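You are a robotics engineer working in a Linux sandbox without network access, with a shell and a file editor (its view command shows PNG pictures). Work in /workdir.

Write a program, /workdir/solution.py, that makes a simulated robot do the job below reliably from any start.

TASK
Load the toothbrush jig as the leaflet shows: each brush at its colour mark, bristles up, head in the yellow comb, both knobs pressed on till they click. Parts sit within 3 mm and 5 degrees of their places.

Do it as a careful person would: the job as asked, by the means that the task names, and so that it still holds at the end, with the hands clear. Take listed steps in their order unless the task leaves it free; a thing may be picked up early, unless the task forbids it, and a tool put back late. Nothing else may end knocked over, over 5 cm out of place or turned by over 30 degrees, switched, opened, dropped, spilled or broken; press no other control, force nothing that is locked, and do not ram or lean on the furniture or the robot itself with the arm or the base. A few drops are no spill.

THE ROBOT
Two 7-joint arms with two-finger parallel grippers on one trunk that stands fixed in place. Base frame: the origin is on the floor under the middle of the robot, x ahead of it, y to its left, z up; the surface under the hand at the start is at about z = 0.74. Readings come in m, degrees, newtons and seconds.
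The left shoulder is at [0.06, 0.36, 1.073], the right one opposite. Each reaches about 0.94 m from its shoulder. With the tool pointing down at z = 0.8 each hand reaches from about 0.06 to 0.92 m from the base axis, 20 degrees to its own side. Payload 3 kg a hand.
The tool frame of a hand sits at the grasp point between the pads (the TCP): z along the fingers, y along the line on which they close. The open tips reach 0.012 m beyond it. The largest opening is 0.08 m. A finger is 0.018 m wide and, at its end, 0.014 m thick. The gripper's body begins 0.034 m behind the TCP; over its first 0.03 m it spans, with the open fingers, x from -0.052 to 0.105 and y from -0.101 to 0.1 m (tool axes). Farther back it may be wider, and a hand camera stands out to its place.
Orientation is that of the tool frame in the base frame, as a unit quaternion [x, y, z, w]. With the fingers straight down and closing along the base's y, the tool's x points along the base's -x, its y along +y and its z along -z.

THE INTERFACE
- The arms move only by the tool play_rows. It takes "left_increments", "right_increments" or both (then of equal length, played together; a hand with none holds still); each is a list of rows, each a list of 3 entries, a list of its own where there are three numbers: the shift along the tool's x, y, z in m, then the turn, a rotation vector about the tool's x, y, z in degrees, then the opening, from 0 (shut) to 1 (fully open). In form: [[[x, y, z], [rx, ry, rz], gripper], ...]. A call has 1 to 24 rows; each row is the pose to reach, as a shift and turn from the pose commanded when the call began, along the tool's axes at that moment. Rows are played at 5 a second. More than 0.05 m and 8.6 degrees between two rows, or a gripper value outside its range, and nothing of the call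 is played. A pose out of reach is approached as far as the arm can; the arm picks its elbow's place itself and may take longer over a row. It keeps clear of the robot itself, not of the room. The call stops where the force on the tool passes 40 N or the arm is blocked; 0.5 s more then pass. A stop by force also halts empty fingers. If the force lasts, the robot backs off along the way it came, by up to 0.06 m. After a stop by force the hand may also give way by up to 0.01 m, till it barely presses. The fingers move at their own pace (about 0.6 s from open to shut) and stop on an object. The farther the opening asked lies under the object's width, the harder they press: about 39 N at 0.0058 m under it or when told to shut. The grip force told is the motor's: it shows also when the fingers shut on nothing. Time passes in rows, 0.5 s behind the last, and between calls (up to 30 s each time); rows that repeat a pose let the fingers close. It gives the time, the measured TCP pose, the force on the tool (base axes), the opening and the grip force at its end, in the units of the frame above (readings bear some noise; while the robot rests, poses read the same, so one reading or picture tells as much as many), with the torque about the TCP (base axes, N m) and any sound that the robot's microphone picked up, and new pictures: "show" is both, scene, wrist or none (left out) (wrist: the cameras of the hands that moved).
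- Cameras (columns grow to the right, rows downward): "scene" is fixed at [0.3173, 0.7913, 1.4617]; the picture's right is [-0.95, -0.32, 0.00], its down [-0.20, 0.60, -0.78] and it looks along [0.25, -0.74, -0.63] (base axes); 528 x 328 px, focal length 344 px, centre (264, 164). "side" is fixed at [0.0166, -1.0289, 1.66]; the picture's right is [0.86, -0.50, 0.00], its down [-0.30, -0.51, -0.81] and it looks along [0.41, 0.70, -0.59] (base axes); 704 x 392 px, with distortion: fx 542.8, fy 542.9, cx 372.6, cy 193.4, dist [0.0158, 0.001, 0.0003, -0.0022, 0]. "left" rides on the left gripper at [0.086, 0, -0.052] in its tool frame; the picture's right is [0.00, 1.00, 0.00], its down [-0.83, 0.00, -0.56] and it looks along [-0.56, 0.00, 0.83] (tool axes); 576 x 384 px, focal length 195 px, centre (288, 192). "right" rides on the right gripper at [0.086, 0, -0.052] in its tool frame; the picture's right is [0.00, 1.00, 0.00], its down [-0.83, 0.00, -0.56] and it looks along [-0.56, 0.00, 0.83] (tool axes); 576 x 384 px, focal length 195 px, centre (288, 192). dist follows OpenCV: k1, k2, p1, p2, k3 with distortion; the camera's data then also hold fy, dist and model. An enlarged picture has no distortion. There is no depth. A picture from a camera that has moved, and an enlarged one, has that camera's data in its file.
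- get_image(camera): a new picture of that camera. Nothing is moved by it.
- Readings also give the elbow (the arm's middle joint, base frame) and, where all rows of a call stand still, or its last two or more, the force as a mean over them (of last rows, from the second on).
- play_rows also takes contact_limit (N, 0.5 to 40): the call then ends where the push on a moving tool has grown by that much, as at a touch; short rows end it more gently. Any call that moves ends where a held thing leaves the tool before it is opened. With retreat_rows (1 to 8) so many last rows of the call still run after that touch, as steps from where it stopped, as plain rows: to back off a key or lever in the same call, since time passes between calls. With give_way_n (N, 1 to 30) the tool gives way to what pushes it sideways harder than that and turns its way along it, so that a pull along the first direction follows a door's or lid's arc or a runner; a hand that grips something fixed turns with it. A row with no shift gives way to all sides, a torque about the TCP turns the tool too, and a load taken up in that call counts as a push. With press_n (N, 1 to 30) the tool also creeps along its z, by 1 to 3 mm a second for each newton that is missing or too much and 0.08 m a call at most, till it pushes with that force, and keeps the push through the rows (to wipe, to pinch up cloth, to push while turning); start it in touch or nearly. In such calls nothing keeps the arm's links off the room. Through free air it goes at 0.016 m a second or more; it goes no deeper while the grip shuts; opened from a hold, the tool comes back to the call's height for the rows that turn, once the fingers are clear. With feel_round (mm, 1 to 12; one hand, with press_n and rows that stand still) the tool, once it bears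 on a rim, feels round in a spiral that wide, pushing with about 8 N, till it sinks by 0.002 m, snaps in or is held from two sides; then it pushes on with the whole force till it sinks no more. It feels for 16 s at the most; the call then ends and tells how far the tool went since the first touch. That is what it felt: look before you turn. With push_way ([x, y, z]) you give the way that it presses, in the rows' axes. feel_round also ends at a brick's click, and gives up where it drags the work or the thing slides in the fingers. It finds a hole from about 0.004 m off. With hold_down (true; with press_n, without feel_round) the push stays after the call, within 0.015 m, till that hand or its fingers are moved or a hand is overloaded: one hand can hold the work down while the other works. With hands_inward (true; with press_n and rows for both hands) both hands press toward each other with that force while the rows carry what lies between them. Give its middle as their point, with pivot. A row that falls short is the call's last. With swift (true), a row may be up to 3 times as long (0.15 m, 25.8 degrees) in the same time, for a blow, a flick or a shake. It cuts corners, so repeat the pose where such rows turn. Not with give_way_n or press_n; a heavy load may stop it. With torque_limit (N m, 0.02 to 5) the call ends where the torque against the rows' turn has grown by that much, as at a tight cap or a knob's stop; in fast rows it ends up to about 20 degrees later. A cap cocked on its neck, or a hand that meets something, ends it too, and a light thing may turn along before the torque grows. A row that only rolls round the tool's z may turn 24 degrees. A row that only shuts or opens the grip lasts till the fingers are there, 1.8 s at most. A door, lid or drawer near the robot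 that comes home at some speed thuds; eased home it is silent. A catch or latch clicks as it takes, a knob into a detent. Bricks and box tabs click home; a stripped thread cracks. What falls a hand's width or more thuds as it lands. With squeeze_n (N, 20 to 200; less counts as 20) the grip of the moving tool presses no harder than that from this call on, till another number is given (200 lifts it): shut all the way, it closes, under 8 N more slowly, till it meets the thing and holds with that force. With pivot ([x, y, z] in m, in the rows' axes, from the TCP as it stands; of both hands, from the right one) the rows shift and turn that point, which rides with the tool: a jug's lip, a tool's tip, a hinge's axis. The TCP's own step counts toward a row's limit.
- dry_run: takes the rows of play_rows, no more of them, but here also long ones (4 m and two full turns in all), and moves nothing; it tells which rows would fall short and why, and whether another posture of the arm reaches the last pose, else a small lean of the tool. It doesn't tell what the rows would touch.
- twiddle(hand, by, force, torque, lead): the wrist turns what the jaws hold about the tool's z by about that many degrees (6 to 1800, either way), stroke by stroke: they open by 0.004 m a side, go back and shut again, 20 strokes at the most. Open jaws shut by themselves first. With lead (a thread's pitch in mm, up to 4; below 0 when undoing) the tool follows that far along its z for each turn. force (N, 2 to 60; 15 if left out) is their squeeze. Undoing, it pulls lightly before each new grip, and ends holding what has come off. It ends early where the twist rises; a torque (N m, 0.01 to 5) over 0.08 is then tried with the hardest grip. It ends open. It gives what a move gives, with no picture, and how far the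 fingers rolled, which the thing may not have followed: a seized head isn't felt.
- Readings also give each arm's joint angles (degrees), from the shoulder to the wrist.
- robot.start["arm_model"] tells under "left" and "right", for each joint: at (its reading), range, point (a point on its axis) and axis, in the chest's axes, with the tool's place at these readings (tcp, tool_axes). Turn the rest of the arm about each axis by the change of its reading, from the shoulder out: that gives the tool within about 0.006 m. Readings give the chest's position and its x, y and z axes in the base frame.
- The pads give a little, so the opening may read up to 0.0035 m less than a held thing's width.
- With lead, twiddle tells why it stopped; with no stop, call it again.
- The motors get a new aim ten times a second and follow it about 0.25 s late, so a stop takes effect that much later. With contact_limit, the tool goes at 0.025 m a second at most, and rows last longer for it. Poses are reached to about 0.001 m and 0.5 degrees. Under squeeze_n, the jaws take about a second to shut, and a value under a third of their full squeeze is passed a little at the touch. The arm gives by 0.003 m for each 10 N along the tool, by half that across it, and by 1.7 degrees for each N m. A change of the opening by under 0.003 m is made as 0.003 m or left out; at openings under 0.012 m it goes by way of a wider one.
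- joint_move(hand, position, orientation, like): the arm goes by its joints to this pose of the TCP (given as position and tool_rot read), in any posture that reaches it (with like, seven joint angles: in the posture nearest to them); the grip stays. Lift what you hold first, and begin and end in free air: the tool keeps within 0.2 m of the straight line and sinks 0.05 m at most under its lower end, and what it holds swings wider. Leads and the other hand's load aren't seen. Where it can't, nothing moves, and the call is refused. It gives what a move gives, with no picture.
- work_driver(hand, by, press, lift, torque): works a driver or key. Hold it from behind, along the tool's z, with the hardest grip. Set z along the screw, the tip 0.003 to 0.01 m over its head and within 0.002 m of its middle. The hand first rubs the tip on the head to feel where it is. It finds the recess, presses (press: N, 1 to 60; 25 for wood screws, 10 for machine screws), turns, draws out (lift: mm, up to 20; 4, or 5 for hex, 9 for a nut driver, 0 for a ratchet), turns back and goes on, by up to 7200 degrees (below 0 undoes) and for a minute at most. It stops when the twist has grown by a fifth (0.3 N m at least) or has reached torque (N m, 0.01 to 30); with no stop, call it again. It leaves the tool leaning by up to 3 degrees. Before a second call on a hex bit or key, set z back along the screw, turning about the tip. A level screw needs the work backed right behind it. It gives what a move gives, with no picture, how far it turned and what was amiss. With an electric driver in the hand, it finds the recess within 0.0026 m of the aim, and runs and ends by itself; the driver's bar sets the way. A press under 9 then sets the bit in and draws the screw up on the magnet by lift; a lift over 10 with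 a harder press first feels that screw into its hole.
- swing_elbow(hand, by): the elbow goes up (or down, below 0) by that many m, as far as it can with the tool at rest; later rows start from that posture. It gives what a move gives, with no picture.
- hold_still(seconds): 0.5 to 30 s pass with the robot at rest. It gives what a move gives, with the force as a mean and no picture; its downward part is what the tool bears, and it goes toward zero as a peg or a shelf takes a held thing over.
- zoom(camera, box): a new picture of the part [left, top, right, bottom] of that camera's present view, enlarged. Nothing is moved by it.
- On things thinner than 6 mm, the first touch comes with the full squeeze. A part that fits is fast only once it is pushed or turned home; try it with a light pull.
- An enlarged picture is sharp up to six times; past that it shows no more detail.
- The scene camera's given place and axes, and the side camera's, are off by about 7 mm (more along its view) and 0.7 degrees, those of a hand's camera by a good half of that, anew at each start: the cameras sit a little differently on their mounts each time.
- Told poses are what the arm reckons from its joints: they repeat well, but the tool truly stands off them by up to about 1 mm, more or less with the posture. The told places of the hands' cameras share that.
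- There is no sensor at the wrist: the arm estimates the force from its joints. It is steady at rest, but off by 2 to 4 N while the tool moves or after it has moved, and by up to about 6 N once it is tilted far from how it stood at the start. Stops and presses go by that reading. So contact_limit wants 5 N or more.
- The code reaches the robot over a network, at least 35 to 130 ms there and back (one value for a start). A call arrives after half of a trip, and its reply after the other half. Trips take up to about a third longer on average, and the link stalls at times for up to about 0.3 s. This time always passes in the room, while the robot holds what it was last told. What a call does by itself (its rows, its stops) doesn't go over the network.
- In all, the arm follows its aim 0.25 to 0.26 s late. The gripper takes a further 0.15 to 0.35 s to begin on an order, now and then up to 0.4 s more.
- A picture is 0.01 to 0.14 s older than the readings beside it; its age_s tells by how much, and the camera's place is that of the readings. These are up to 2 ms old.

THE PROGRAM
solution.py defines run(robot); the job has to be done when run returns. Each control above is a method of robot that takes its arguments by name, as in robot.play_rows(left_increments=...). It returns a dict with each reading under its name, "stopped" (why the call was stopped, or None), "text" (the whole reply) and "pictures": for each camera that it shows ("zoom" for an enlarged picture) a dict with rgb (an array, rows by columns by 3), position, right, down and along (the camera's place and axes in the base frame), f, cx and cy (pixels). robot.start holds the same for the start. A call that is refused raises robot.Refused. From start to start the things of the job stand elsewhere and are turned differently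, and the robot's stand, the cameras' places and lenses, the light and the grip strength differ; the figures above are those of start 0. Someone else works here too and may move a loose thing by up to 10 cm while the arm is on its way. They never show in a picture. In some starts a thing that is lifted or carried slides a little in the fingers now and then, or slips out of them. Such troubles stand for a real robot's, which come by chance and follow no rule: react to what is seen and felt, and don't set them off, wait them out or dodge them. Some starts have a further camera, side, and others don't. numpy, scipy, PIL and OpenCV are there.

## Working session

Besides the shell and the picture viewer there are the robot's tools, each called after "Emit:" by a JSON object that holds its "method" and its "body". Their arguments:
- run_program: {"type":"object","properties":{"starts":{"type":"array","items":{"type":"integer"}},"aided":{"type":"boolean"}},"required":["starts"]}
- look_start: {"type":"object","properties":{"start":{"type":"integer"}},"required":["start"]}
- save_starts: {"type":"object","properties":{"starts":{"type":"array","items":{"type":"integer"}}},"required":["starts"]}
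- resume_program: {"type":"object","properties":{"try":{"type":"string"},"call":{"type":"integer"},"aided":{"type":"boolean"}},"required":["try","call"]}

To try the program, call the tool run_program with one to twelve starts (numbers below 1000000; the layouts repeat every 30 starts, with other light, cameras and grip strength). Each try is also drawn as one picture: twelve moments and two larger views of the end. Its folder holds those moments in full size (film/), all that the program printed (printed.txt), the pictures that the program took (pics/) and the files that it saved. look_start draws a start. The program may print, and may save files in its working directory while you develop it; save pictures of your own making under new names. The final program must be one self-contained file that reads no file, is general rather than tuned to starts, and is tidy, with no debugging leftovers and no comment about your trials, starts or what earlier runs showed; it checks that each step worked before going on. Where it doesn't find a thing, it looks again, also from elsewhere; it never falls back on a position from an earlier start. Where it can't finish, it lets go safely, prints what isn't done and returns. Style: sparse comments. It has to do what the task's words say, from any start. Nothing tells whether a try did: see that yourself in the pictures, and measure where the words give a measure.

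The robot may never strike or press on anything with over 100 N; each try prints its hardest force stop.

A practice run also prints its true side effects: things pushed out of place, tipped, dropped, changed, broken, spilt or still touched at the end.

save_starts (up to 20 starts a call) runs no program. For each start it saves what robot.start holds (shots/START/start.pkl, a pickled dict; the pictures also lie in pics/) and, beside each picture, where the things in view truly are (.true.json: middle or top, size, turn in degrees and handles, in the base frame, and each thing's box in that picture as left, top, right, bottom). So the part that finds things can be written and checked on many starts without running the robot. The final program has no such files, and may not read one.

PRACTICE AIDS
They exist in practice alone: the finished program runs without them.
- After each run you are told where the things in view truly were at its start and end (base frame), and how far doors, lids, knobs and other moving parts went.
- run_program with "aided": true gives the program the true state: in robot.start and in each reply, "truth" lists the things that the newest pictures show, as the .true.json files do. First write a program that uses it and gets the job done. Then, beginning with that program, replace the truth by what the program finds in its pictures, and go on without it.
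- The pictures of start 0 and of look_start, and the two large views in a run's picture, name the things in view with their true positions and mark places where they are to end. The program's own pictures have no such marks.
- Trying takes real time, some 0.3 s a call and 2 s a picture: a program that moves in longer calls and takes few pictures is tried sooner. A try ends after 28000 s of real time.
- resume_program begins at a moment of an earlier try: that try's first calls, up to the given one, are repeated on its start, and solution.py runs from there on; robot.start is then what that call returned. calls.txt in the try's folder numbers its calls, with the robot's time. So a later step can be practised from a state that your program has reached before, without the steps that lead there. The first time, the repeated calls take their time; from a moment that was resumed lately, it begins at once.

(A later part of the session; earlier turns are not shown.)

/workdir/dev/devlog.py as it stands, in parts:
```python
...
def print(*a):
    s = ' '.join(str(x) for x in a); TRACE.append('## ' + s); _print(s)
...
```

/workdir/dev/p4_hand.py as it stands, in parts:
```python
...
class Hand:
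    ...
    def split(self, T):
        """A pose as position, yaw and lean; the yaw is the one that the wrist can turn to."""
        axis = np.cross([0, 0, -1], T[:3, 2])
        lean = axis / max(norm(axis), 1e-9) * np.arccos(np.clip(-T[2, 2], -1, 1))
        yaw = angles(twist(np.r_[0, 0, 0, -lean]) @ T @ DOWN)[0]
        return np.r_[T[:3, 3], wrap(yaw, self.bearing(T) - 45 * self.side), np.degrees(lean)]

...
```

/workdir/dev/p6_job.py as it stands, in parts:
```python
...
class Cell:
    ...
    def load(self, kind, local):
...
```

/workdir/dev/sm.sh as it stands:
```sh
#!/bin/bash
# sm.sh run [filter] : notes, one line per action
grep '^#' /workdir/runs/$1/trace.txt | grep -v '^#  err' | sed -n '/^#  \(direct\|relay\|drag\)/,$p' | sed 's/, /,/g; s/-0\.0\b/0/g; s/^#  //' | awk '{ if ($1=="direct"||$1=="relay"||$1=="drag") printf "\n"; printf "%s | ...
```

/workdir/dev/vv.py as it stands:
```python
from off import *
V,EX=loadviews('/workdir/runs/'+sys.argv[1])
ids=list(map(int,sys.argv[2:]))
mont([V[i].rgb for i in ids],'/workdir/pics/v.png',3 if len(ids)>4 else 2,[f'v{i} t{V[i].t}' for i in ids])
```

View /workdir/runs/022_start3/film.png

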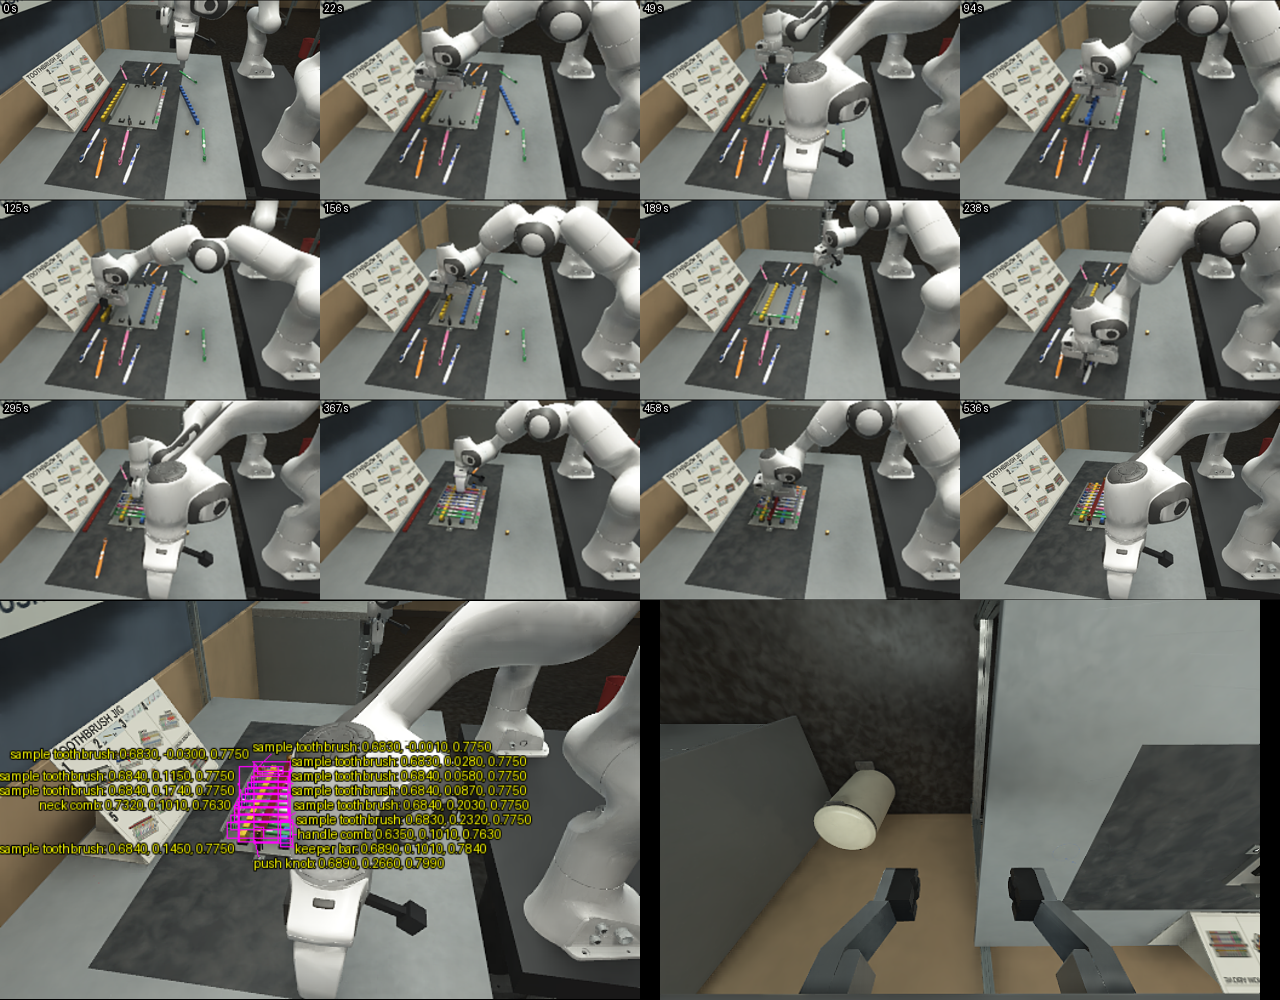

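```bash
cd /workdir/dev; ./sm.sh 022_start3 | cut -c1-420; grep -n heard ../runs/022_start3/trace.txt | sed 's/, /,/g' | cut -c1-250
```

```text
direct blue comb left 0 0 0 0.02 | S 0.93 [-0.3,0.0,0.0,0.0,0] | gauge 0.91 [-0.2,-0.2,0,-0.0,0.0] | gauge 0.88 [-0.0,0.0,0.0,0.0,0.0] | aim 0.98 [0.0,-0.0,-0.0,0,0] | off [-0.0,0.0,4.1,0.2,0.2,-0.2] | off [0.0,-0.1,4.1,0.2,0.2,-0.2] | off [-0.4,-0.2,-0.2,0.0,0.1,-0.1] | check 0.92 [-0.5,-0.2,0.0,0.0,0] | 
relay yellow comb left 75 0 0 0.02 [500.0,180.8,740.3,90.0,0] | S 0.86 [0.2,0.2,0.0,0.0,0] | gauge 0.91 [-0.2,0.3,0.0,-0.1,0.0] | gauge 0.93 [0.0,-0.0,0.0,-0.0,0.0] | off [-0.7,-0.2,-0.7,0.2,0.0,0.2] | 
direct yellow comb left 0 0 0 0.02 | S 0.77 [0.4,-0.5,0.0,0.2,0] | gauge 0.95 [-0.4,-0.1,0.0,0.0,0.0] | gauge 0.9 [-0.0,-0.0,0.0,0.1,0] | aim 0.81 [-0.2,-0.3,0.4,-0.0,0] | off [0.4,0.1,-0.4,-0.2,-0.4,-0.0] | check 0.9 [1.1,-0.1,0.0,-0.0,0] | 
direct green left -15 0 0 0.02 | S 0.9 [-0.2,0.3,0.0,0.0,0] | gauge 0.88 [-0.1,-0.3,0.0,-0.4,0.0] | aim 0.91 [-0.0,-0.1,0.0,0.1,0] | off [0.0,-0.0,0.2,-0.0,-0.1,-0.1] | check 0.92 [-0.1,-0.0,0.0,0.2,0] | 
direct green left -8 0 0 0.02 | S 0.92 [-0.2,-0.0,0.0,-0.2,0] | gauge 0.83 [-0.0,-0.1,0,0.1,0] | aim 0.86 [0.0,-0.2,0.0,0.1,0] | off [0.2,-0.5,0.0,-0.3,0.3,-0.3] | check 0.9 [0.3,0.4,0.0,0.1,0] | 
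direct pink left -8 0 0 0.02 | S 0.9 [-0.2,0.1,0.0,1.2,0] | gauge 0.86 [-0.2,-0.1,0.0,-0.0,0] | aim 0.88 [-0.4,0.8,0.0,0.1,0] | off [0.3,-0.4,-0.0,0.0,-0.1,-0.0] | check 0.88 [0.1,-0.4,0.0,-0.2,0] | 
direct white left -8 0 0 0.02 | S 0.96 [0.5,0.1,0.0,0.0,0] | gauge 0.88 [-0.2,0.1,0,0.0,0] | aim 0.77 [0.6,0.3,0.0,-0.0,0] | off [-0.0,-0.1,0.3,0.2,-0.2,0.2] | check 0.93 [-0.0,0.0,0.0,0.2,0] | 
direct white left -8 0 0 0.02 | S 0.91 [-0.0,1.1,0.0,0.5,0] | unwind left [-5.7,46.7,30.4,98.9,-32.0,43.0,-139.0] | gauge 0.77 [-0.2,-0.2,0.0,-0.1,0.0] | aim 0.83 [-0.6,0.4,0.0,0.1,0] | off [0.4,-0.2,0.0,0.0,-0.1,0.2] | check 0.84 [1.0,0.1,0.0,-0.2,0] | 
direct white right -8 0 0 0.02 | unwind left [-1.2,2.8,-32.5,134.7,2.1,43.1,-35.2] | S 0.96 [-0.0,-1.6,0.0,0.3,0] | gauge 0.88 [0.0,-0.0,0.0,0.0,0.0] | aim 0.83 [-0.1,0,0.0,0.0,0] | off [0.6,0.6,0.3,-0.2,-0.3,-0.1] | check 0.95 [0.8,0.7,0.0,-0.0,0] | 
direct white right -8 0 0 0.02 | S 0.96 [1.1,0.5,0.0,0.6,0] | gauge 0.89 [0.1,0.0,0.0,0.3,0.0] | aim 0.82 [0.3,0.0,0.0,0.0,0] | off [0.5,0.3,-0.0,0.3,-0.2] | check 0.95 [0.6,0.2,0.0,0.3,0] | 
direct pink right -15 -8 5 0.02 | S 0.93 [-0.3,-0.6,0.0,0.8,0] | gauge 0.79 [1.0,0.0,0.0,0.2,0] | aim 0.8 [0.0,0.0,0.0,0.0,0] | off [0.5,0.5,1.5,-0.1,0.1] | check 0.92 [-0.0,0.3,0.0,0.2,0] | 
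direct orange left -8 0 0 0.02 | unwind right [7.1,3.3,-40.9,134.7,3.5,42.9,-36.4] | S 0.91 [-0.6,1.2,0.0,0.0,0] | gauge 0.91 [0.0,0.1,0.0,-0.0,0] | aim 0.77 [0.4,0.3,0.0,-0.2,0] | off [0.0,-0.0,0.2,0.2,-0.1,0.1] | check 0.88 [0.0,-0.1,0.0,0.2,0] | 
direct orange right -15 0 0 0.02 | S 0.98 [-0.1,-0.1,0.0,0.8,0] | unwind right [0.8,52.4,33.4,89.8,-35.2,48.9,-132.0] | gauge 0.87 [0.3,0.0,0,0.0,0] | aim 0.75 [-0.4,-0.2,0.0,-0.1,0] | off [0.4,-0.3,0.0,0.4,-0.1,-0.2] | check 0.97 [-0.6,0.3,0.0,0.4,0] | 
drag keeper bar left [882.7,205.4,764.9,-10.6,-24.0,-180.0] [-0.04,0.07] | unwind right [0.0,3.0,-33.6,134.5,2.3,43.3,-35.2] | S 0.9 [-0.7,1.6,0.0,0.0,0] | keeper bar 1.0 0.95 [845.5,228.4,740.3,91.6,0] | 
direct keeper bar left 25 16 -5 0.03 | S 0.95 [-0.5,0.6,0.0,-0.0,0] | gauge 0.98 [0.0,0.0,0.0,-0.2,0] | gauge 0.98 [0,-0.0,0.0,0.0,0] | aim 0.76 [-0.7,-0.2,0.2,-0.1,0] | off [0.1,-0.2,0.1,0.1,0.0,-0.1] | check 0.96 [0.0,-0.2,0.0,0.0,0] | 
direct knob left 0 0 0 0.03 | S 1.0 [0.2,-0.2,0.0,0.0,0] | aim 0.81 [-0.2,-0.5,-0.0,0.0,0] | off [-0.1,-0.3,2.5,-0.2,0.0,0.1] | off [-0.1,-0.3,2.5,-0.2,0.0,0.1] | check 0.85 [0.1,-0.5,0.2,0,0] | 
direct knob left 0 0 0 0.03 | S 1.0 [0.6,-0.2,0.0,0.0,0] | aim 0.76 [-0.1,0.8,1.5,-0.0,0] | off [-0.4,-0.7,10.4,-0.2,0.1,-0.1] | off [-0.5,-1.0,0.5,-0.0,-0.4,-0.3] | check 0.85 [-0.4,-1.9,-1.3,0.0,0] | unwind left [-2.7,2.6,-31.0,134.9,2.3,42.8,-35.3] | 

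351:489.0 l [690.1,268.1,820.2] [-90.1,-0.4,-0.2] gap 0.0 grip 20.2 F [-5.9,2.4,18.9] M [-0.11,0.31,-0.05] q [14,36,-6,107,7,37,-86] v74 heard: snap
378:524.2 l [691.6,-64.0,820.3] [-105.0,-0.1,-0.5] gap 0.0 grip 19.1 F [-6.0,6.0,17.6] M [0.1,0.07,0.06] q [33,57,1,68,-1,55,-70] v78 heard: snap
```

Emit:
{"method": "run_program", "body": {"starts": [5,6,7,8,9,10]}}

```text
start 5: the program ran to its end; ended at 618 s after 377 calls; force stops 0; side effects: none; picture: runs/023_start5/film.png
truly, at the start (base frame, m): handle comb middle [0.515, -0.05, 0.753], turned -90.0 degrees; neck comb middle [0.804, -0.014, 0.753], turned -88.0 degrees; sample toothbrush middle [0.401, 0.112, 0.749], turned 96.0 degrees; sample toothbrush middle [0.381, -0.321, 0.749], turned 93.0 degrees; sample toothbrush middle [0.679, 0.322, 0.749], turned 77.0 degrees; sample toothbrush middle [0.519, -0.402, 0.749], turned -50.0 degrees; sample toothbrush middle [0.828, 0.281, 0.749], turned -105.0 degrees; sample toothbrush middle [0.752, -0.379, 0.749], turned 97.0 degrees; sample toothbrush middle [0.524, 0.271, 0.749], turned 57.0 degrees; sample toothbrush middle [0.817, -0.301, 0.749], turned -89.0 degrees; sample toothbrush middle [0.642, -0.339, 0.749], turned -112.0 degrees; sample toothbrush middle [0.747, 0.264, 0.749], turned -95.0 degrees; keeper bar middle [0.881, -0.07, 0.745], turned -85.0 degrees; push knob middle [0.551, 0.015, 0.749], turned 144.0 degrees; push knob middle [0.508, -0.251, 0.749], turned -49.0 degrees
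truly, at the end (base frame, m): handle comb middle [0.635, -0.049, 0.763], turned -90.0 degrees; neck comb middle [0.732, -0.05, 0.763], turned -90.0 degrees; sample toothbrush middle [0.683, 0.081, 0.775], turned 0.0 degrees; sample toothbrush middle [0.685, 0.052, 0.775], turned -1.0 degrees; sample toothbrush middle [0.684, 0.023, 0.775], turned -1.0 degrees; sample toothbrush middle [0.683, -0.093, 0.775], turned -1.0 degrees; sample toothbrush middle [0.684, -0.006, 0.775], turned 0.0 degrees; sample toothbrush middle [0.684, -0.064, 0.775], turned -1.0 degrees; sample toothbrush middle [0.684, -0.035, 0.775], turned -1.0 degrees; sample toothbrush middle [0.684, -0.122, 0.775], turned -1.0 degrees; sample toothbrush middle [0.683, -0.18, 0.775], turned 0.0 degrees; sample toothbrush middle [0.683, -0.151, 0.775], turned 0.0 degrees; keeper bar middle [0.689, -0.05, 0.784], turned -90.0 degrees; push knob middle [0.689, 0.116, 0.799], turned 144.0 degrees; push knob middle [0.689, -0.216, 0.799], turned -49.0 degrees
the white brush slipped out of the fingers
real 566 cpu 53

start 6: the program ran to its end; ended at 1265 s after 502 calls; force stops 0; side effects: none; picture: runs/023_start6/film.png
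truly, at the start (base frame, m): handle comb middle [0.507, 0.013, 0.753], turned 87.0 degrees; neck comb middle [0.818, 0.027, 0.753], turned -93.0 degrees; sample toothbrush middle [0.323, 0.335, 0.749], turned -76.0 degrees; sample toothbrush middle [0.422, -0.31, 0.749], turned -127.0 degrees; sample toothbrush middle [0.622, 0.431, 0.749], turned 98.0 degrees; sample toothbrush middle [0.569, -0.256, 0.749], turned -123.0 degrees; sample toothbrush middle [0.812, 0.305, 0.749], turned -100.0 degrees; sample toothbrush middle [0.75, -0.231, 0.749], turned 77.0 degrees; sample toothbrush middle [0.532, 0.356, 0.749], turned -73.0 degrees; sample toothbrush middle [0.869, -0.273, 0.749], turned -107.0 degrees; sample toothbrush middle [0.684, -0.28, 0.749], turned -81.0 degrees; sample toothbrush middle [0.705, 0.465, 0.749], turned 102.0 degrees; keeper bar middle [0.873, 0.055, 0.745], turned -93.0 degrees; push knob middle [0.468, 0.302, 0.749], turned 119.0 degrees; push knob middle [0.397, -0.146, 0.749], turned -69.0 degrees
truly, at the end (base frame, m): handle comb middle [0.635, 0.05, 0.763], turned 90.0 degrees; neck comb middle [0.732, 0.05, 0.763], turned 90.0 degrees; sample toothbrush middle [0.323, 0.335, 0.749], turned -76.0 degrees; sample toothbrush middle [0.683, 0.181, 0.775], turned 0.0 degrees; sample toothbrush middle [0.622, 0.431, 0.749], turned 98.0 degrees; sample toothbrush middle [0.569, -0.256, 0.749], turned -123.0 degrees; sample toothbrush middle [0.812, 0.305, 0.749], turned -100.0 degrees; sample toothbrush middle [0.75, -0.231, 0.749], turned 77.0 degrees; sample toothbrush middle [0.532, 0.356, 0.749], turned -73.0 degrees; sample toothbrush middle [0.869, -0.273, 0.749], turned -107.0 degrees; sample toothbrush middle [0.684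, -0.28, 0.749], turned -81.0 degrees; sample toothbrush middle [0.705, 0.465, 0.749], turned 102.0 degrees; keeper bar middle [0.873, 0.055, 0.745], turned -93.0 degrees; push knob middle [0.468, 0.302, 0.749], turned 119.0 degrees; push knob middle [0.397, -0.146, 0.749], turned -69.0 degrees
the blue comb is not where it was
no part for this place is within reach
no part for this place is within reach
no part for this place is within reach
no part for this place is within reach
no part for this place is within reach
no part for this place is within reach
no part for this place is within reach
no part for this place is within reach
no part for this place is within reach
no part for this place is within reach
no part for this place is within reach
no part for this place is within reach
LOST the green brush could not be seated
real 1251 cpu 466

start 7: the program ran to its end; ended at 647 s after 395 calls; force stops 0; side effects: none; picture: runs/023_start7/film.png
truly, at the start (base frame, m): handle comb middle [0.447, 0.056, 0.753], turned 97.0 degrees; neck comb middle [0.805, -0.053, 0.753], turned -92.0 degrees; sample toothbrush middle [0.527, 0.211, 0.749], turned -96.0 degrees; sample toothbrush middle [0.503, -0.251, 0.749], turned -10.0 degrees; sample toothbrush middle [0.693, 0.391, 0.749], turned 89.0 degrees; sample toothbrush middle [0.537, -0.412, 0.749], turned 83.0 degrees; sample toothbrush middle [0.857, 0.255, 0.749], turned -54.0 degrees; sample toothbrush middle [0.765, -0.333, 0.749], turned -77.0 degrees; sample toothbrush middle [0.65, 0.34, 0.749], turned 85.0 degrees; sample toothbrush middle [0.835, -0.345, 0.749], turned 86.0 degrees; sample toothbrush middle [0.643, -0.331, 0.749], turned -80.0 degrees; sample toothbrush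 middle [0.739, 0.261, 0.749], turned -96.0 degrees; keeper bar middle [0.877, -0.05, 0.745], turned -90.0 degrees; push knob middle [0.394, 0.15, 0.749], turned -79.0 degrees; push knob middle [0.413, -0.146, 0.749], turned 89.0 degrees
truly, at the end (base frame, m): handle comb middle [0.635, -0.049, 0.763], turned 90.0 degrees; neck comb middle [0.732, -0.05, 0.763], turned -90.0 degrees; sample toothbrush middle [0.683, 0.081, 0.775], turned 0.0 degrees; sample toothbrush middle [0.683, 0.052, 0.775], turned 0.0 degrees; sample toothbrush middle [0.683, 0.023, 0.775], turned 0.0 degrees; sample toothbrush middle [0.683, -0.093, 0.775], turned -1.0 degrees; sample toothbrush middle [0.683, -0.035, 0.775], turned 0.0 degrees; sample toothbrush middle [0.683, -0.064, 0.775], turned 0.0 degrees; sample toothbrush middle [0.684, -0.006, 0.775], turned 0.0 degrees; sample toothbrush middle [0.683, -0.122, 0.775], turned 0.0 degrees; sample toothbrush middle [0.683, -0.18, 0.775], turned 0.0 degrees; sample toothbrush middle [0.683, -0.151, 0.775], turned 0.0 degrees; keeper bar middle [0.69, -0.049, 0.784], turned -90.0 degrees; push knob middle [0.689, 0.116, 0.799], turned -79.0 degrees; push knob middle [0.689, -0.216, 0.799], turned 88.0 degrees
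the orange brush is not where it was
real 617 cpu 56

start 8: the program ran to its end; ended at 1062 s after 396 calls; force stops 0; side effects: none; picture: runs/023_start8/film.png
truly, at the start (base frame, m): handle comb middle [0.428, 0.045, 0.753], turned 121.0 degrees; neck comb middle [0.815, 0.032, 0.753], turned 85.0 degrees; sample toothbrush middle [0.489, 0.376, 0.749], turned 64.0 degrees; sample toothbrush middle [0.6, -0.218, 0.749], turned 2.0 degrees; sample toothbrush middle [0.66, 0.407, 0.749], turned 97.0 degrees; sample toothbrush middle [0.484, -0.359, 0.749], turned 120.0 degrees; sample toothbrush middle [0.833, 0.371, 0.749], turned -86.0 degrees; sample toothbrush middle [0.736, -0.359, 0.749], turned 107.0 degrees; sample toothbrush middle [0.598, 0.369, 0.749], turned 98.0 degrees; sample toothbrush middle [0.938, -0.301, 0.749], turned -17.0 degrees; sample toothbrush middle [0.613, -0.376, 0.749], turned 121.0 degrees; sample toothbrush middle [0.747, 0.332, 0.749], turned -92.0 degrees; keeper bar middle [0.876, 0.076, 0.745], turned -89.0 degrees; push knob middle [0.552, 0.146, 0.749], turned -61.0 degrees; push knob middle [0.548, -0.069, 0.749], turned 83.0 degrees
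truly, at the end (base frame, m): handle comb middle [0.635, 0.051, 0.763], turned 90.0 degrees; neck comb middle [0.835, 0.04, 0.747], turned 87.0 degrees; sample toothbrush middle [0.489, 0.376, 0.749], turned 64.0 degrees; sample toothbrush middle [0.6, -0.218, 0.749], turned 2.0 degrees; sample toothbrush middle [0.66, 0.407, 0.749], turned 97.0 degrees; sample toothbrush middle [0.484, -0.359, 0.749], turned 120.0 degrees; sample toothbrush middle [0.833, 0.371, 0.749], turned -86.0 degrees; sample toothbrush middle [0.736, -0.359, 0.749], turned 107.0 degrees; sample toothbrush middle [0.598, 0.369, 0.749], turned 98.0 degrees; sample toothbrush middle [0.938, -0.301, 0.749], turned -17.0 degrees; sample toothbrush middle [0.613, -0.376, 0.749], turned 121.0 degrees; sample toothbrush middle [0.747, 0.332, 0.749], turned -92.0 degrees; keeper bar middle [0.876, 0.076, 0.745], turned -89.0 degrees; push knob middle [0.552, 0.146, 0.749], turned -61.0 degrees; push knob middle [0.548, -0.069, 0.749], turned 83.0 degrees
the blue comb is not where it was
the yellow comb slipped out of the fingers
the yellow comb is not where it was
no part for this place is within reach
no part for this place is within reach
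the yellow comb is not where it was
no part for this place is within reach
no part for this place is within reach
no part for this place is within reach
the yellow comb is not where it was
no part for this place is within reach
the yellow comb is not where it was
no part for this place is within reach
LOST the yellow comb could not be seated
real 1095 cpu 400

start 9: the program ran to its end; ended at 805 s after 380 calls; force stops 0; side effects: none; picture: runs/023_start9/film.png
truly, at the start (base frame, m): handle comb middle [0.436, 0.019, 0.753], turned 47.0 degrees; neck comb middle [0.811, 0.017, 0.753], turned -91.0 degrees; sample toothbrush middle [0.402, 0.358, 0.749], turned 145.0 degrees; sample toothbrush middle [0.355, -0.272, 0.749], turned -119.0 degrees; sample toothbrush middle [0.659, 0.461, 0.749], turned -82.0 degrees; sample toothbrush middle [0.553, -0.315, 0.749], turned 84.0 degrees; sample toothbrush middle [0.941, 0.334, 0.749], turned 151.0 degrees; sample toothbrush middle [0.732, -0.307, 0.749], turned 85.0 degrees; sample toothbrush middle [0.582, 0.36, 0.749], turned 92.0 degrees; sample toothbrush middle [0.84, -0.311, 0.749], turned -79.0 degrees; sample toothbrush middle [0.688, -0.301, 0.749], turned 87.0 degrees; sample toothbrush middle [0.803, 0.303, 0.749], turned -89.0 degrees; keeper bar middle [0.879, 0.084, 0.745], turned -92.0 degrees; push knob middle [0.513, 0.257, 0.749], turned -173.0 degrees; push knob middle [0.546, -0.149, 0.749], turned -142.0 degrees
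truly, at the end (base frame, m): handle comb middle [0.635, 0.051, 0.763], turned 90.0 degrees; neck comb middle [0.732, 0.05, 0.763], turned -90.0 degrees; sample toothbrush middle [0.683, 0.181, 0.775], turned 0.0 degrees; sample toothbrush middle [0.683, 0.152, 0.775], turned 0.0 degrees; sample toothbrush middle [0.683, 0.123, 0.775], turned 0.0 degrees; sample toothbrush middle [0.683, 0.036, 0.775], turned 0.0 degrees; sample toothbrush middle [0.942, 0.335, 0.749], turned 151.0 degrees; sample toothbrush middle [0.683, 0.065, 0.775], turned 0.0 degrees; sample toothbrush middle [0.683, 0.094, 0.775], turned 0.0 degrees; sample toothbrush middle [0.84, -0.311, 0.749], turned -79.0 degrees; sample toothbrush middle [0.688, -0.301, 0.749], turned 87.0 degrees; sample toothbrush middle [0.803, 0.303, 0.749], turned -89.0 degrees; keeper bar middle [0.879, 0.084, 0.745], turned -92.0 degrees; push knob middle [0.513, 0.257, 0.749], turned -173.0 degrees; push knob middle [0.546, -0.149, 0.749], turned -142.0 degrees
no part for this place is within reach
the white brush was not gripped
no part for this place is within reach
no part for this place is within reach
no part for this place is within reach
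no part for this place is within reach
no part for this place is within reach
no part for this place is within reach
no part for this place is within reach
no part for this place is within reach
no part for this place is within reach
no part for this place is within reach
LOST the white brush could not be seated
real 830 cpu 218

start 10: the program ran to its end; ended at 573 s after 350 calls; force stops 0; side effects: none; picture: runs/023_start10/film.png
truly, at the start (base frame, m): handle comb middle [0.539, -0.007, 0.753], turned -84.0 degrees; neck comb middle [0.814, -0.086, 0.753], turned -97.0 degrees; sample toothbrush middle [0.502, 0.304, 0.749], turned -88.0 degrees; sample toothbrush middle [0.484, -0.272, 0.749], turned 124.0 degrees; sample toothbrush middle [0.651, 0.286, 0.749], turned -92.0 degrees; sample toothbrush middle [0.574, -0.499, 0.749], turned 94.0 degrees; sample toothbrush middle [0.847, 0.275, 0.749], turned 52.0 degrees; sample toothbrush middle [0.734, -0.441, 0.749], turned -101.0 degrees; sample toothbrush middle [0.575, 0.296, 0.749], turned 68.0 degrees; sample toothbrush middle [0.8, -0.359, 0.749], turned -89.0 degrees; sample toothbrush middle [0.644, -0.381, 0.749], turned -91.0 degrees; sample toothbrush middle [0.742, 0.307, 0.749], turned 87.0 degrees; keeper bar middle [0.881, -0.081, 0.745], turned -93.0 degrees; push knob middle [0.451, 0.015, 0.749], turned 96.0 degrees; push knob middle [0.577, -0.251, 0.749], turned -50.0 degrees
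truly, at the end (base frame, m): handle comb middle [0.635, -0.049, 0.763], turned -90.0 degrees; neck comb middle [0.732, -0.049, 0.763], turned -90.0 degrees; sample toothbrush middle [0.683, 0.081, 0.775], turned 0.0 degrees; sample toothbrush middle [0.683, 0.052, 0.775], turned 0.0 degrees; sample toothbrush middle [0.683, 0.023, 0.775], turned 0.0 degrees; sample toothbrush middle [0.683, -0.093, 0.775], turned 0.0 degrees; sample toothbrush middle [0.684, -0.034, 0.775], turned 0.0 degrees; sample toothbrush middle [0.684, -0.064, 0.775], turned 0.0 degrees; sample toothbrush middle [0.684, -0.006, 0.775], turned 0.0 degrees; sample toothbrush middle [0.683, -0.122, 0.775], turned 0.0 degrees; sample toothbrush middle [0.684, -0.18, 0.775], turned 0.0 degrees; sample toothbrush middle [0.684, -0.15, 0.775], turned 0.0 degrees; keeper bar middle [0.688, -0.05, 0.784], turned -90.0 degrees; push knob middle [0.689, 0.116, 0.799], turned 96.0 degrees; push knob middle [0.689, -0.216, 0.799], turned -49.0 degrees
real 570 cpu 58
```

```bash
cd /workdir; for r in 023_start5 023_start8; do echo == $r; grep -n -B9 -A3 'slipped' runs/$r/trace.txt | sed -E 's/ q \[[^]]*\]//; s/, /,/g' | cut -c1-260; done; for r in 023_start6 023_start7 023_start8; do echo == $r;  grep -m1 -B5 'not where it was' runs/$r/trace.txt | sed -E 's/ q \[[^]]*\]//; s/, /,/g' | cut -c1-200; done
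```

```text
== 023_start5
179-252.5 l [519.4,265.5,808.9] [56.7,-0.1,-0.1] gap 45.0 grip 0.0 F [1.0,-0.9,0.4] M [0.12,0.02,-0.06] v44 
180-#  unwind left [61.7,26.1,-44.0,140.0,42.7,26.9,38.0]
181-254.5 l [519.6,265.5,809.3] [56.7,-0.3,-0.0] gap 45.0 grip 0.0 F [0.8,-0.7,-0.2] M [0.1,0.02,-0.05] v44 
182-#  sight white brush 0.96 [524.02,271.99,740.3,56.62,-0.0,0.0] [-0.21,0.13,0.0,-0.04,-0.0,0.0]
183-255.6 l [519.1,264.8,775.1] [56.6,0.1,0.1] gap 25.0 grip 0.0 F [-0.6,0.5,0.6] M [-0.04,-0.08,-0.11] v45 
184-257.3 l [519.8,265.7,753.8] [56.7,0.3,0.0] gap 25.0 grip 0.0 F [-0.3,-0.5,1.5] M [0.06,-0.03,-0.11] v45 
185-258.6 l [519.8,265.7,753.9] [56.7,0.3,0.0] gap 10.9 grip 41.1 F [-0.3,-0.4,1.5] M [0.05,-0.03,-0.11] v45 
186-260.0 l [519.6,265.6,793.7] [56.7,0.3,0.0] gap 10.9 grip 41.1 F [0.1,-0.7,-0.2] M [0.13,0.08,-0.07] v45 
187-261.6 l [543.1,220.7,840.3] [48.2,0.1,-0.2] gap 0.0 grip 31.5 F [0.7,-0.8,1.3] M [0.11,0.05,-0.22] v45 stopped in row 4 (left hand): the held thing left the tool; the commanded pose is now the measured one
188:## the white brush slipped out of the fingers
189-266.4 l [733.6,80.1,890.5] [-89.8,0.1,-0.2] gap 79.8 grip 0.1 F [0.3,0.4,0.6] M [-0.09,-0.05,-0.03] v45 
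190-270.0 l [744.8,230.9,999.4] [0.0,-0.2,0.0] gap 79.8 grip 0.0 F [-0.2,0.5,-0.2] M [-0.07,-0.1,0.0] v46 
191-271.0 l [743.3,229.6,1000.1] [-0.1,0.2,0.5] gap 79.8 grip 0.0 F [0.0,0.8,-0.7] M [-0.06,-0.01,-0.04] v46 
== 023_start8
105-174.3 l [738.1,113.7,814.6] [5.2,-0.4,0.2] gap 39.8 grip 0.1 F [0.7,0.1,1.1] M [0.1,0.17,0.05] v32 
106-177.5 l [825.8,166.6,810.2] [85.5,0.1,-0.3] gap 39.8 grip 0.1 F [2.6,-0.6,2.0] M [-0.07,0.22,0.05] v32 
107-#  sight yellow comb 0.88 [815.43,32.26,740.04,85.59,-0.0,0.0] [-0.04,-0.02,0.0,0.04,-0.0,0.0]
108-179.2 l [826.3,167.0,783.9] [85.5,0.2,0.2] gap 19.9 grip 0.1 F [1.2,-0.2,0.4] M [0.12,0.12,0.01] v33 
109-181.1 l [825.1,166.8,754.9] [85.5,-0.2,0.2] gap 19.9 grip 0.1 F [-0.3,0.4,2.4] M [-0.03,0.0,0.04] v33 
110-182.3 l [826.0,166.5,755.2] [85.5,-0.2,0.3] gap 14.0 grip 41.0 F [0.9,-0.8,2.5] M [0.09,0.24,0.0] v33 
111-183.7 l [825.1,166.6,794.2] [85.5,0.1,0.2] gap 14.0 grip 40.8 F [1.7,-1.7,-0.2] M [0.49,0.18,-0.02] v33 
112-#  gauge yellow comb 0.85 [-0.28,0.34,0.0,-0.13,-0.0,-0.0]
113-185.3 l [776.4,181.9,840.2] [86.0,-0.3,-0.2] gap 0.0 grip 32.4 F [1.5,-1.3,2.4] M [0.13,0.2,0.01] v34 stopped in row 4 (left hand): the held thing left the tool; the commanded pose is now the measured one
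114:## the yellow comb slipped out of the fingers
115-188.8 l [755.4,180.6,884.9] [-1.9,-0.2,0.0] gap 80.1 grip 0.0 F [1.9,-1.3,0.4] M [0.09,0.28,-0.12] v34 
116-192.0 l [734.1,180.7,891.0] [-90.0,0.2,-0.2] gap 80.1 grip 0.1 F [2.1,-0.2,2.6] M [0.08,0.2,0.11] v34 
117-195.7 l [744.4,331.0,999.5] [-0.3,-0.3,0.1] gap 80.1 grip 0.0 F [2.3,-0.4,2.7] M [0.06,0.2,0.05] v35 
== 023_start6
#  direct blue comb right 0 0 0 0.026
124.9 l [480.9,641.1,954.6] [-0.1,0.2,-0.2] gap 79.9 grip 0.0 F [-0.8,1.1,1.6] M [-0.15,-0.07,-0.1] v27 
125.9 l [480.5,640.1,952.7] [-0.1,-0.1,0.1] gap 79.9 grip 0.0 F [0.2,1.3,2.0] M [-0.26,0.01,-0.07] v27 
130.8 r [509.1,13.1,810.3] [86.5,0.3,0.2] gap 45.9 grip 0.1 F [0.4,-1.0,0.0] M [0.16,0.22,0.01] v27 
#  sight blue comb 0.0 [508.25,13.07,740.55,86.72,-0.0,0.0] [0.0,-0.0,0.0,-0.0,-0.0,0.0]
## the blue comb is not where it was
== 023_start7
390.8 l [575.4,228.4,926.6] [-0.2,0.3,-0.2] gap 44.6 grip 0.1 F [1.9,-0.6,-1.7] M [0.38,0.17,0.23] v62 
393.8 l [478.5,639.8,952.5] [0.2,-0.1,0.1] gap 44.6 grip 0.0 F [3.7,-1.0,-3.7] M [0.12,0.49,0.12] v62 
394.8 l [480.4,639.4,952.7] [0.2,-0.0,0.1] gap 44.6 grip 0.2 F [1.9,-0.1,-2.1] M [0.02,0.31,0.1] v62 
398.8 r [639.3,-316.8,808.7] [100.6,-0.2,-0.0] gap 45.0 grip 0.0 F [0.5,-2.7,-0.1] M [0.37,0.05,0.01] v62 
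#  sight orange brush 0.0 [642.84,-331.92,739.82,-79.51,-0.0,0.0] [-0.0,0.0,0.0,0.0,-0.0,0.0]
## the orange brush is not where it was
== 023_start8
#  knob 0.8199999928474426 0.82 [549.35,-69.21,740.28,0.0,-0.0,0.0]
#  direct blue comb left 0 0 0 0.026
80.2 r [479.4,-640.3,951.8] [0.1,0.1,-0.2] gap 80.1 grip 0.1 F [-1.0,-1.0,0.7] M [0.02,-0.04,-0.03] v21 
85.0 l [426.7,45.9,809.8] [-58.9,0.2,-0.1] gap 45.9 grip 0.1 F [0.6,0.5,2.4] M [-0.11,0.13,-0.1] v21 
#  sight blue comb 0.0 [427.96,45.67,740.04,121.12,-0.0,0.0] [0.0,0.0,0.0,-0.0,-0.0,0.0]
## the blue comb is not where it was
```

```bash
cd /workdir; for r in 023_start5 023_start6 023_start7 023_start8 023_start9 023_start10; do echo == $r; grep -E '^#  gauge' runs/$r/trace.txt | python3 -c "
import sys,re
for l in sys.stdin:
    v=eval(l[l.index('['):]); a=float(l[:l.index('[')].split()[-1])
    if max(map(abs,v))>1.3 or a<0.7: print(l.strip())
"; done; grep -E '^#' runs/023_start6/trace.txt | sed -n '/green/,$p' | sed 's/, /,/g' | cut -c1-150 | head -8; grep -E '^#' runs/023_start9/trace.txt | grep -v '^#  \(knob\|pink\|orange\|keeper\)' | tail -42 | head -22 | sed 's/, /,/g' | cut -c1-150
```

```text
== 023_start5
== 023_start6
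== 023_start7
#  gauge pink brush 0.83 [1.5, -0.53, -0.0, -0.65, 0.0, 0.0]
== 023_start8
== 023_start9
#  gauge yellow comb 0.84 [-0.5, 2.34, 0.0, 0.95, 0.0, 0.0]
#  gauge yellow comb 0.9 [0.02, -1.36, 0.0, -0.55, 0.0, 0.0]
== 023_start10
#  gauge yellow comb 0.74 [-0.12, -1.34, 0.0, -0.55, -0.0, 0.0]
#  jig [680.55,49.06,750.0,-0.48,-0.0,0.0] 0.7514 ['green','green','pink','white','white','white','white','pink','orange','orange']
#  left [683.32,50.52,749.98,-0.01,-0.0,0.0] 0.9981 [1.69,1.02,-0.59,-0.55,-0.0,-0.3]
#  ['green','green','pink','white','white','white','white','pink','orange','orange']
#  right [684.0,50.14,750.55,-0.02,-0.0,0.0] 0.998 [-3.16,1.43,2.16,0.01,-0.03,0.28]
#  ['green','green','pink','white','white','white','white','pink','orange','orange']
#  leaflet 0.9621000289916992 0.8055 [922.37,48.52,740.26,2.1,-0.0,0.0]
#  blue comb 0.9900000095367432 0.88 [508.25,13.07,740.26,86.72,-0.0,0.0]
#  yellow comb 0.9900000095367432 0.8 [817.42,27.53,740.26,86.68,-0.0,0.0]
#  sight white brush 0.96 [552.78,-315.02,740.59,83.73,-0.0,0.0] [0.57,0.32,0.0,0.17,-0.0,0.0]
#  gauge white brush 0.87 [-0.28,-0.02,-0.0,0.07,-0.0,0.0]
#  aim 0.83 [-0.23,0.08,0.0,0.07,-0.0,0.0]
#  off [0.4,0.01,-0.12,0.32,0.15,-0.08]
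#  check white brush 0.96 [0.07,-0.1,0.0,0.22,-0.0,0.0]
## no part for this place is within reach
#  white brush 0.9300000071525574 0.73 [940.78,334.94,740.38,150.21,-0.0,0.0]
#  relay white brush left 26 24 -5 0.0263 [660.0,326.34,740.38,150.0,-0.0,0.0]
#  unwind right [9.4,2.9,-43.1,135.0,2.7,43.0,-35.6]
#  sight white brush 0.79 [940.78,334.5,740.16,150.69,-0.0,0.0] [-0.22,0.38,0.0,0.48,-0.0,0.0]
## the white brush was not gripped
#  unwind left [3.0,2.8,-36.7,135.0,2.8,42.6,-35.8]
#  white brush 0.9200000166893005 0.75 [942.99,335.26,740.38,150.02,-0.0,0.0]
## no part for this place is within reach
#  white brush 0.9300000071525574 0.74 [942.93,335.27,740.38,149.93,-0.0,0.0]
## no part for this place is within reach
#  unwind right [7.6,3.1,-41.3,134.9,3.1,42.8,-35.9]
#  white brush 0.9300000071525574 0.75 [942.85,335.14,740.38,149.95,-0.0,0.0]
## no part for this place is within reach
#  unwind left [10.7,3.1,-44.4,135.0,3.0,42.6,-35.5]
#  white brush 0.9200000166893005 0.74 [942.96,335.57,740.38,149.98,-0.0,0.0]
## no part for this place is within reach
```

```bash
cd /workdir; grep -E '^#  green|^#  (direct|relay|drag)' runs/023_start6/trace.txt | sed 's/, /,/g' | cut -c1-150 | head -12; grep -B8 -A1 'not gripped' runs/023_start9/trace.txt | sed 's/, /,/g' | cut -c1-220; cat stats.py | head -30; cat dev/tp.py dev/tq.py
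```

```text
#  green brush 0.8899999856948853 0.77 [422.1,-309.64,740.26,-127.01,-0.0,0.0]
#  green brush 0.8399999737739563 0.81 [421.9,-309.62,740.26,-126.96,-0.0,0.0]
#  direct blue comb right 0 0 0 0.026
#  green brush 0.8999999761581421 0.76 [421.78,-309.9,740.26,-127.03,-0.0,0.0]
#  green brush 0.8500000238418579 0.8 [421.71,-309.65,740.26,-127.0,-0.0,0.0]
#  direct blue comb right 0 0 0 0.026
#  relay yellow comb left 135 0 0 0.02 [500.0,50.32,740.26,-90.0,-0.0,0.0]
#  direct yellow comb left 0 0 0 0.026
#  direct green brush left -15 0 0 0.025
#  unwind right [9.4,2.9,-43.1,135.0,2.7,43.0,-35.6]
326.4 r [478.7,-639.8,952.6] [-0.0,-0.2,0.2] gap 79.9 grip 0.0 F [2.1,-1.1,0.3] M [-0.13,0.24,-0.06] q [-26,2,-8,135,0,43,-34] v56 
331.0 l [915.3,349.0,811.8] [-30.7,-7.9,-22.8] gap 45.9 grip 0.0 F [0.7,-0.9,-0.2] M [-0.03,0.14,0.16] q [0,70,0,52,13,36,-40] v56 
331.9 l [915.3,348.9,814.1] [-30.9,-7.6,-23.2] gap 45.9 grip 0.0 F [0.6,-0.3,-1.3] M [0.1,0.01,0.09] q [0,70,0,52,13,35,-40] v56 
#  sight white brush 0.79 [940.78,334.5,740.16,150.69,-0.0,0.0] [-0.22,0.38,0.0,0.48,-0.0,0.0]
333.5 l [915.8,348.1,779.7] [-30.2,-8.0,-23.4] gap 25.9 grip 0.1 F [-0.7,-0.1,0.0] M [0.02,0.0,-0.05] q [0,75,0,48,13,34,-40] v57 
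335.1 l [914.8,347.9,758.1] [-30.3,-7.6,-23.6] gap 25.9 grip 0.2 F [0.1,0.0,0.4] M [0.0,0.26,0.11] q [0,78,0,45,13,34,-39] v57 
336.3 l [915.3,347.9,758.7] [-30.7,-7.6,-23.3] gap 7.6 grip 43.0 F [0.2,-0.6,-0.4] M [-0.04,0.26,0.09] q [0,79,0,44,12,34,-40] v57 
## the white brush was not gripped
337.2 l [915.3,347.9,758.7] [-30.7,-7.6,-23.3] gap 11.6 grip 0.1 F [0.2,-0.6,-0.5] M [-0.05,0.28,0.08] q [0,79,0,44,12,34,-40] v57 
import json,glob,pickle,numpy as np
def things(i):
    out={}
    for f in glob.glob(f'/workdir/shots/{i}/pics/*.true.json'):
        for t in json.load(open(f))['things']:
            out[(t['name'],tuple(t['centre']))]=t
    return list(out.values())
if __name__=='__main__':
  for i in range(30):
    T=things(i)
    d=pickle.load(open(f'/workdir/shots/{i}/start.pkl','rb'))
    s=f"{i} z{T[0]['foot_top_z'][0]} n{len(T)} "
    for t in sorted(T,key=lambda t:t['name']):
        if 'brush' in t['name'] and 'jig' not in t['name']: continue
        s+=f"{t['name'][:4]}({t['centre'][0]:.2f},{t['centre'][1]:.2f},{t['yaw']:.0f}) "
    B=np.array([t['centre'] for t in T if t['name']=='sample toothbrush'])
    s+=f"B x{B[:,0].min():.2f}-{B[:,0].max():.2f} |y|{abs(B[:,1]).min():.2f}-{abs(B[:,1]).max():.2f} tilt {set(t['tilt'] for t in T)} ch {d['chest position'][2]}"
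    print(s)
from off import *
import stats
class FR: pass
def setup(i):
    r=FR(); r.start=pickle.load(open(f'/workdir/shots/{i}/start.pkl','rb'))
    hands=[Hand(r,'left'),Hand(r,'right')]
    T=things(i); jy=[-0.05,0.15,0.05]
    v=[View(r.start['pictures'][h.name],h) for h in hands]
    return hands,T
JY=pickle.load(open('jy.pkl','rb')) if glob.glob('jy.pkl') else None
if JY is None:
    JY=[]
    for i in range(30):
        hands,T=setup(i); r=hands[0].robot
        J=spot_jig([View(r.start['pictures'][h.name],h) for h in hands],0.75)
        JY.append(round((J[1,3]+0.05)*10)/10-0.05)
    pickle.dump(JY,open('jy.pkl','wb')); print(JY)
for i in map(int,sys.argv[1:]) if sys.argv[1:] else range(30):
    hands,T=setup(i); J=pose(0.6835,JY[i],0.75); Lf=pose(0.916,JY[i],0.74); t0=time.time()
    parts=[Part(truthkind(t) or BRUSHES['green'],pose(*t['centre'][:2],0.74,t['yaw'])) for t in T]
    def room(part,skip=False): return Room(0.74,[(J,JIG_SOLID),(Lf@LEAFLET_LEAN,LEAFLET)]+[(p.T,p.kind.solid) for p in parts if p is not part and not(skip and p.seated and p.kind in BRUSHES.values())])
    steps=[(COMBS[c],J@pose(COMB_X[c]*MM,0,0,90)) for c in COMBS]+[(BRUSHES['green'],J@pose(0,y*MM,0.016)) for y in SLOTS]+[(BAR,J@pose(POST_X*MM,0,0.029,90))]+[(KNOB,J@pose(POST_X*MM,s*POST_Y*MM,0.039)) for s in (1,-1)]
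    out=f'{i} jy{JY[i]:.2f} '
    for k,(kind,seat) in enumerate(steps):
        c=[p for p in parts if p.kind is kind and not p.seated]
        if not c: out+='MISSING '; continue
        p=max(c,key=lambda p:p.T[1,3])
        pl=plan_direct(hands,room(p),room(p,True),p,seat); tag='d'
        if pl is None: pl=plan_relay(hands,room(p),room(p,True),p,seat); tag='R'
        nm=kind.name[0] if kind not in BRUSHES.values() else f't{k-2}'
        if pl is None: out+=f'{nm}:NONE{p.T[:2,3]},{angles(p.T)[0]:.0f} '
        elif tag=='R' or pl[0]>1.3: g=pl[2]; out+=f"{nm}:{tag}{pl[1].name[0]}({g.along},p{g.pitch},r{g.roll},z{g.approach[2,3]*1000:.0f}){pl[0]:.1f} "
        p.T=seat; p.seated=True
    print(out,f'{time.time()-t0:.0f}s',flush=True)
from off import *
exec(open('tp.py').read().split("for i in map(int")[0])
for i in range(30):
    hands,T=setup(i); J=pose(0.6835,JY[i],0.75); Lf=pose(0.916,JY[i],0.74)
    parts=[Part(truthkind(t) or BRUSHES['green'],pose(*t['centre'][:2],0.74,t['yaw'])) for t in T]
    p=[p for p in parts if p.kind is COMBS['yellow']][0]
    room=Room(0.74,[(J,JIG_SOLID),(Lf@LEAFLET_LEAN,LEAFLET)]+[(q.T,q.kind.solid) for q in parts if q is not p])
    o=list(options(hands,room,p.kind,p.T,True))
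    best=min(o,key=lambda o:(o[2].off,o[0])) if o else None
    d=plan_drag(hands,room,p)
    print(i,JY[i].__round__(2),p.T[:2,3].round(3),best and (best[1].name,best[2].along,best[2].pitch,best[2].roll,round(best[2].approach[2,3]*1000)), d and (d[0].name,d[2].round(3)[:2]))
```

```bash
cd /workdir/dev; python3 vv.py 023_start6 8 9 10 18 19 20; python3 -c "
import json;print(json.load(open('/workdir/shots/6/pics/000_left.true.json'))['things'][:2])"; ls /workdir/shots/6/pics
```

```text
[{'name': 'handle comb', 'centre': [0.507, 0.013, 0.753], 'size': [0.312, 0.014, 0.026], 'yaw': 87.0, 'tilt': 0, 'foot_top_z': [0.74, 0.766], 'box': [73, 113, 265, 137]}, {'name': 'neck comb', 'centre': [0.818, 0.027, 0.753], 'size': [0.312, 0.014, 0.026], 'yaw': -93.0, 'tilt': 0, 'foot_top_z': [0.74, 0.766], 'box': [154, 237, 277, 254]}]
000_left.json
000_left.png
000_left.true.json
000_right.json
000_right.png
000_right.true.json
000_scene.json
000_scene.png
000_scene.true.json
000_side.json
000_side.png
000_side.true.json
```

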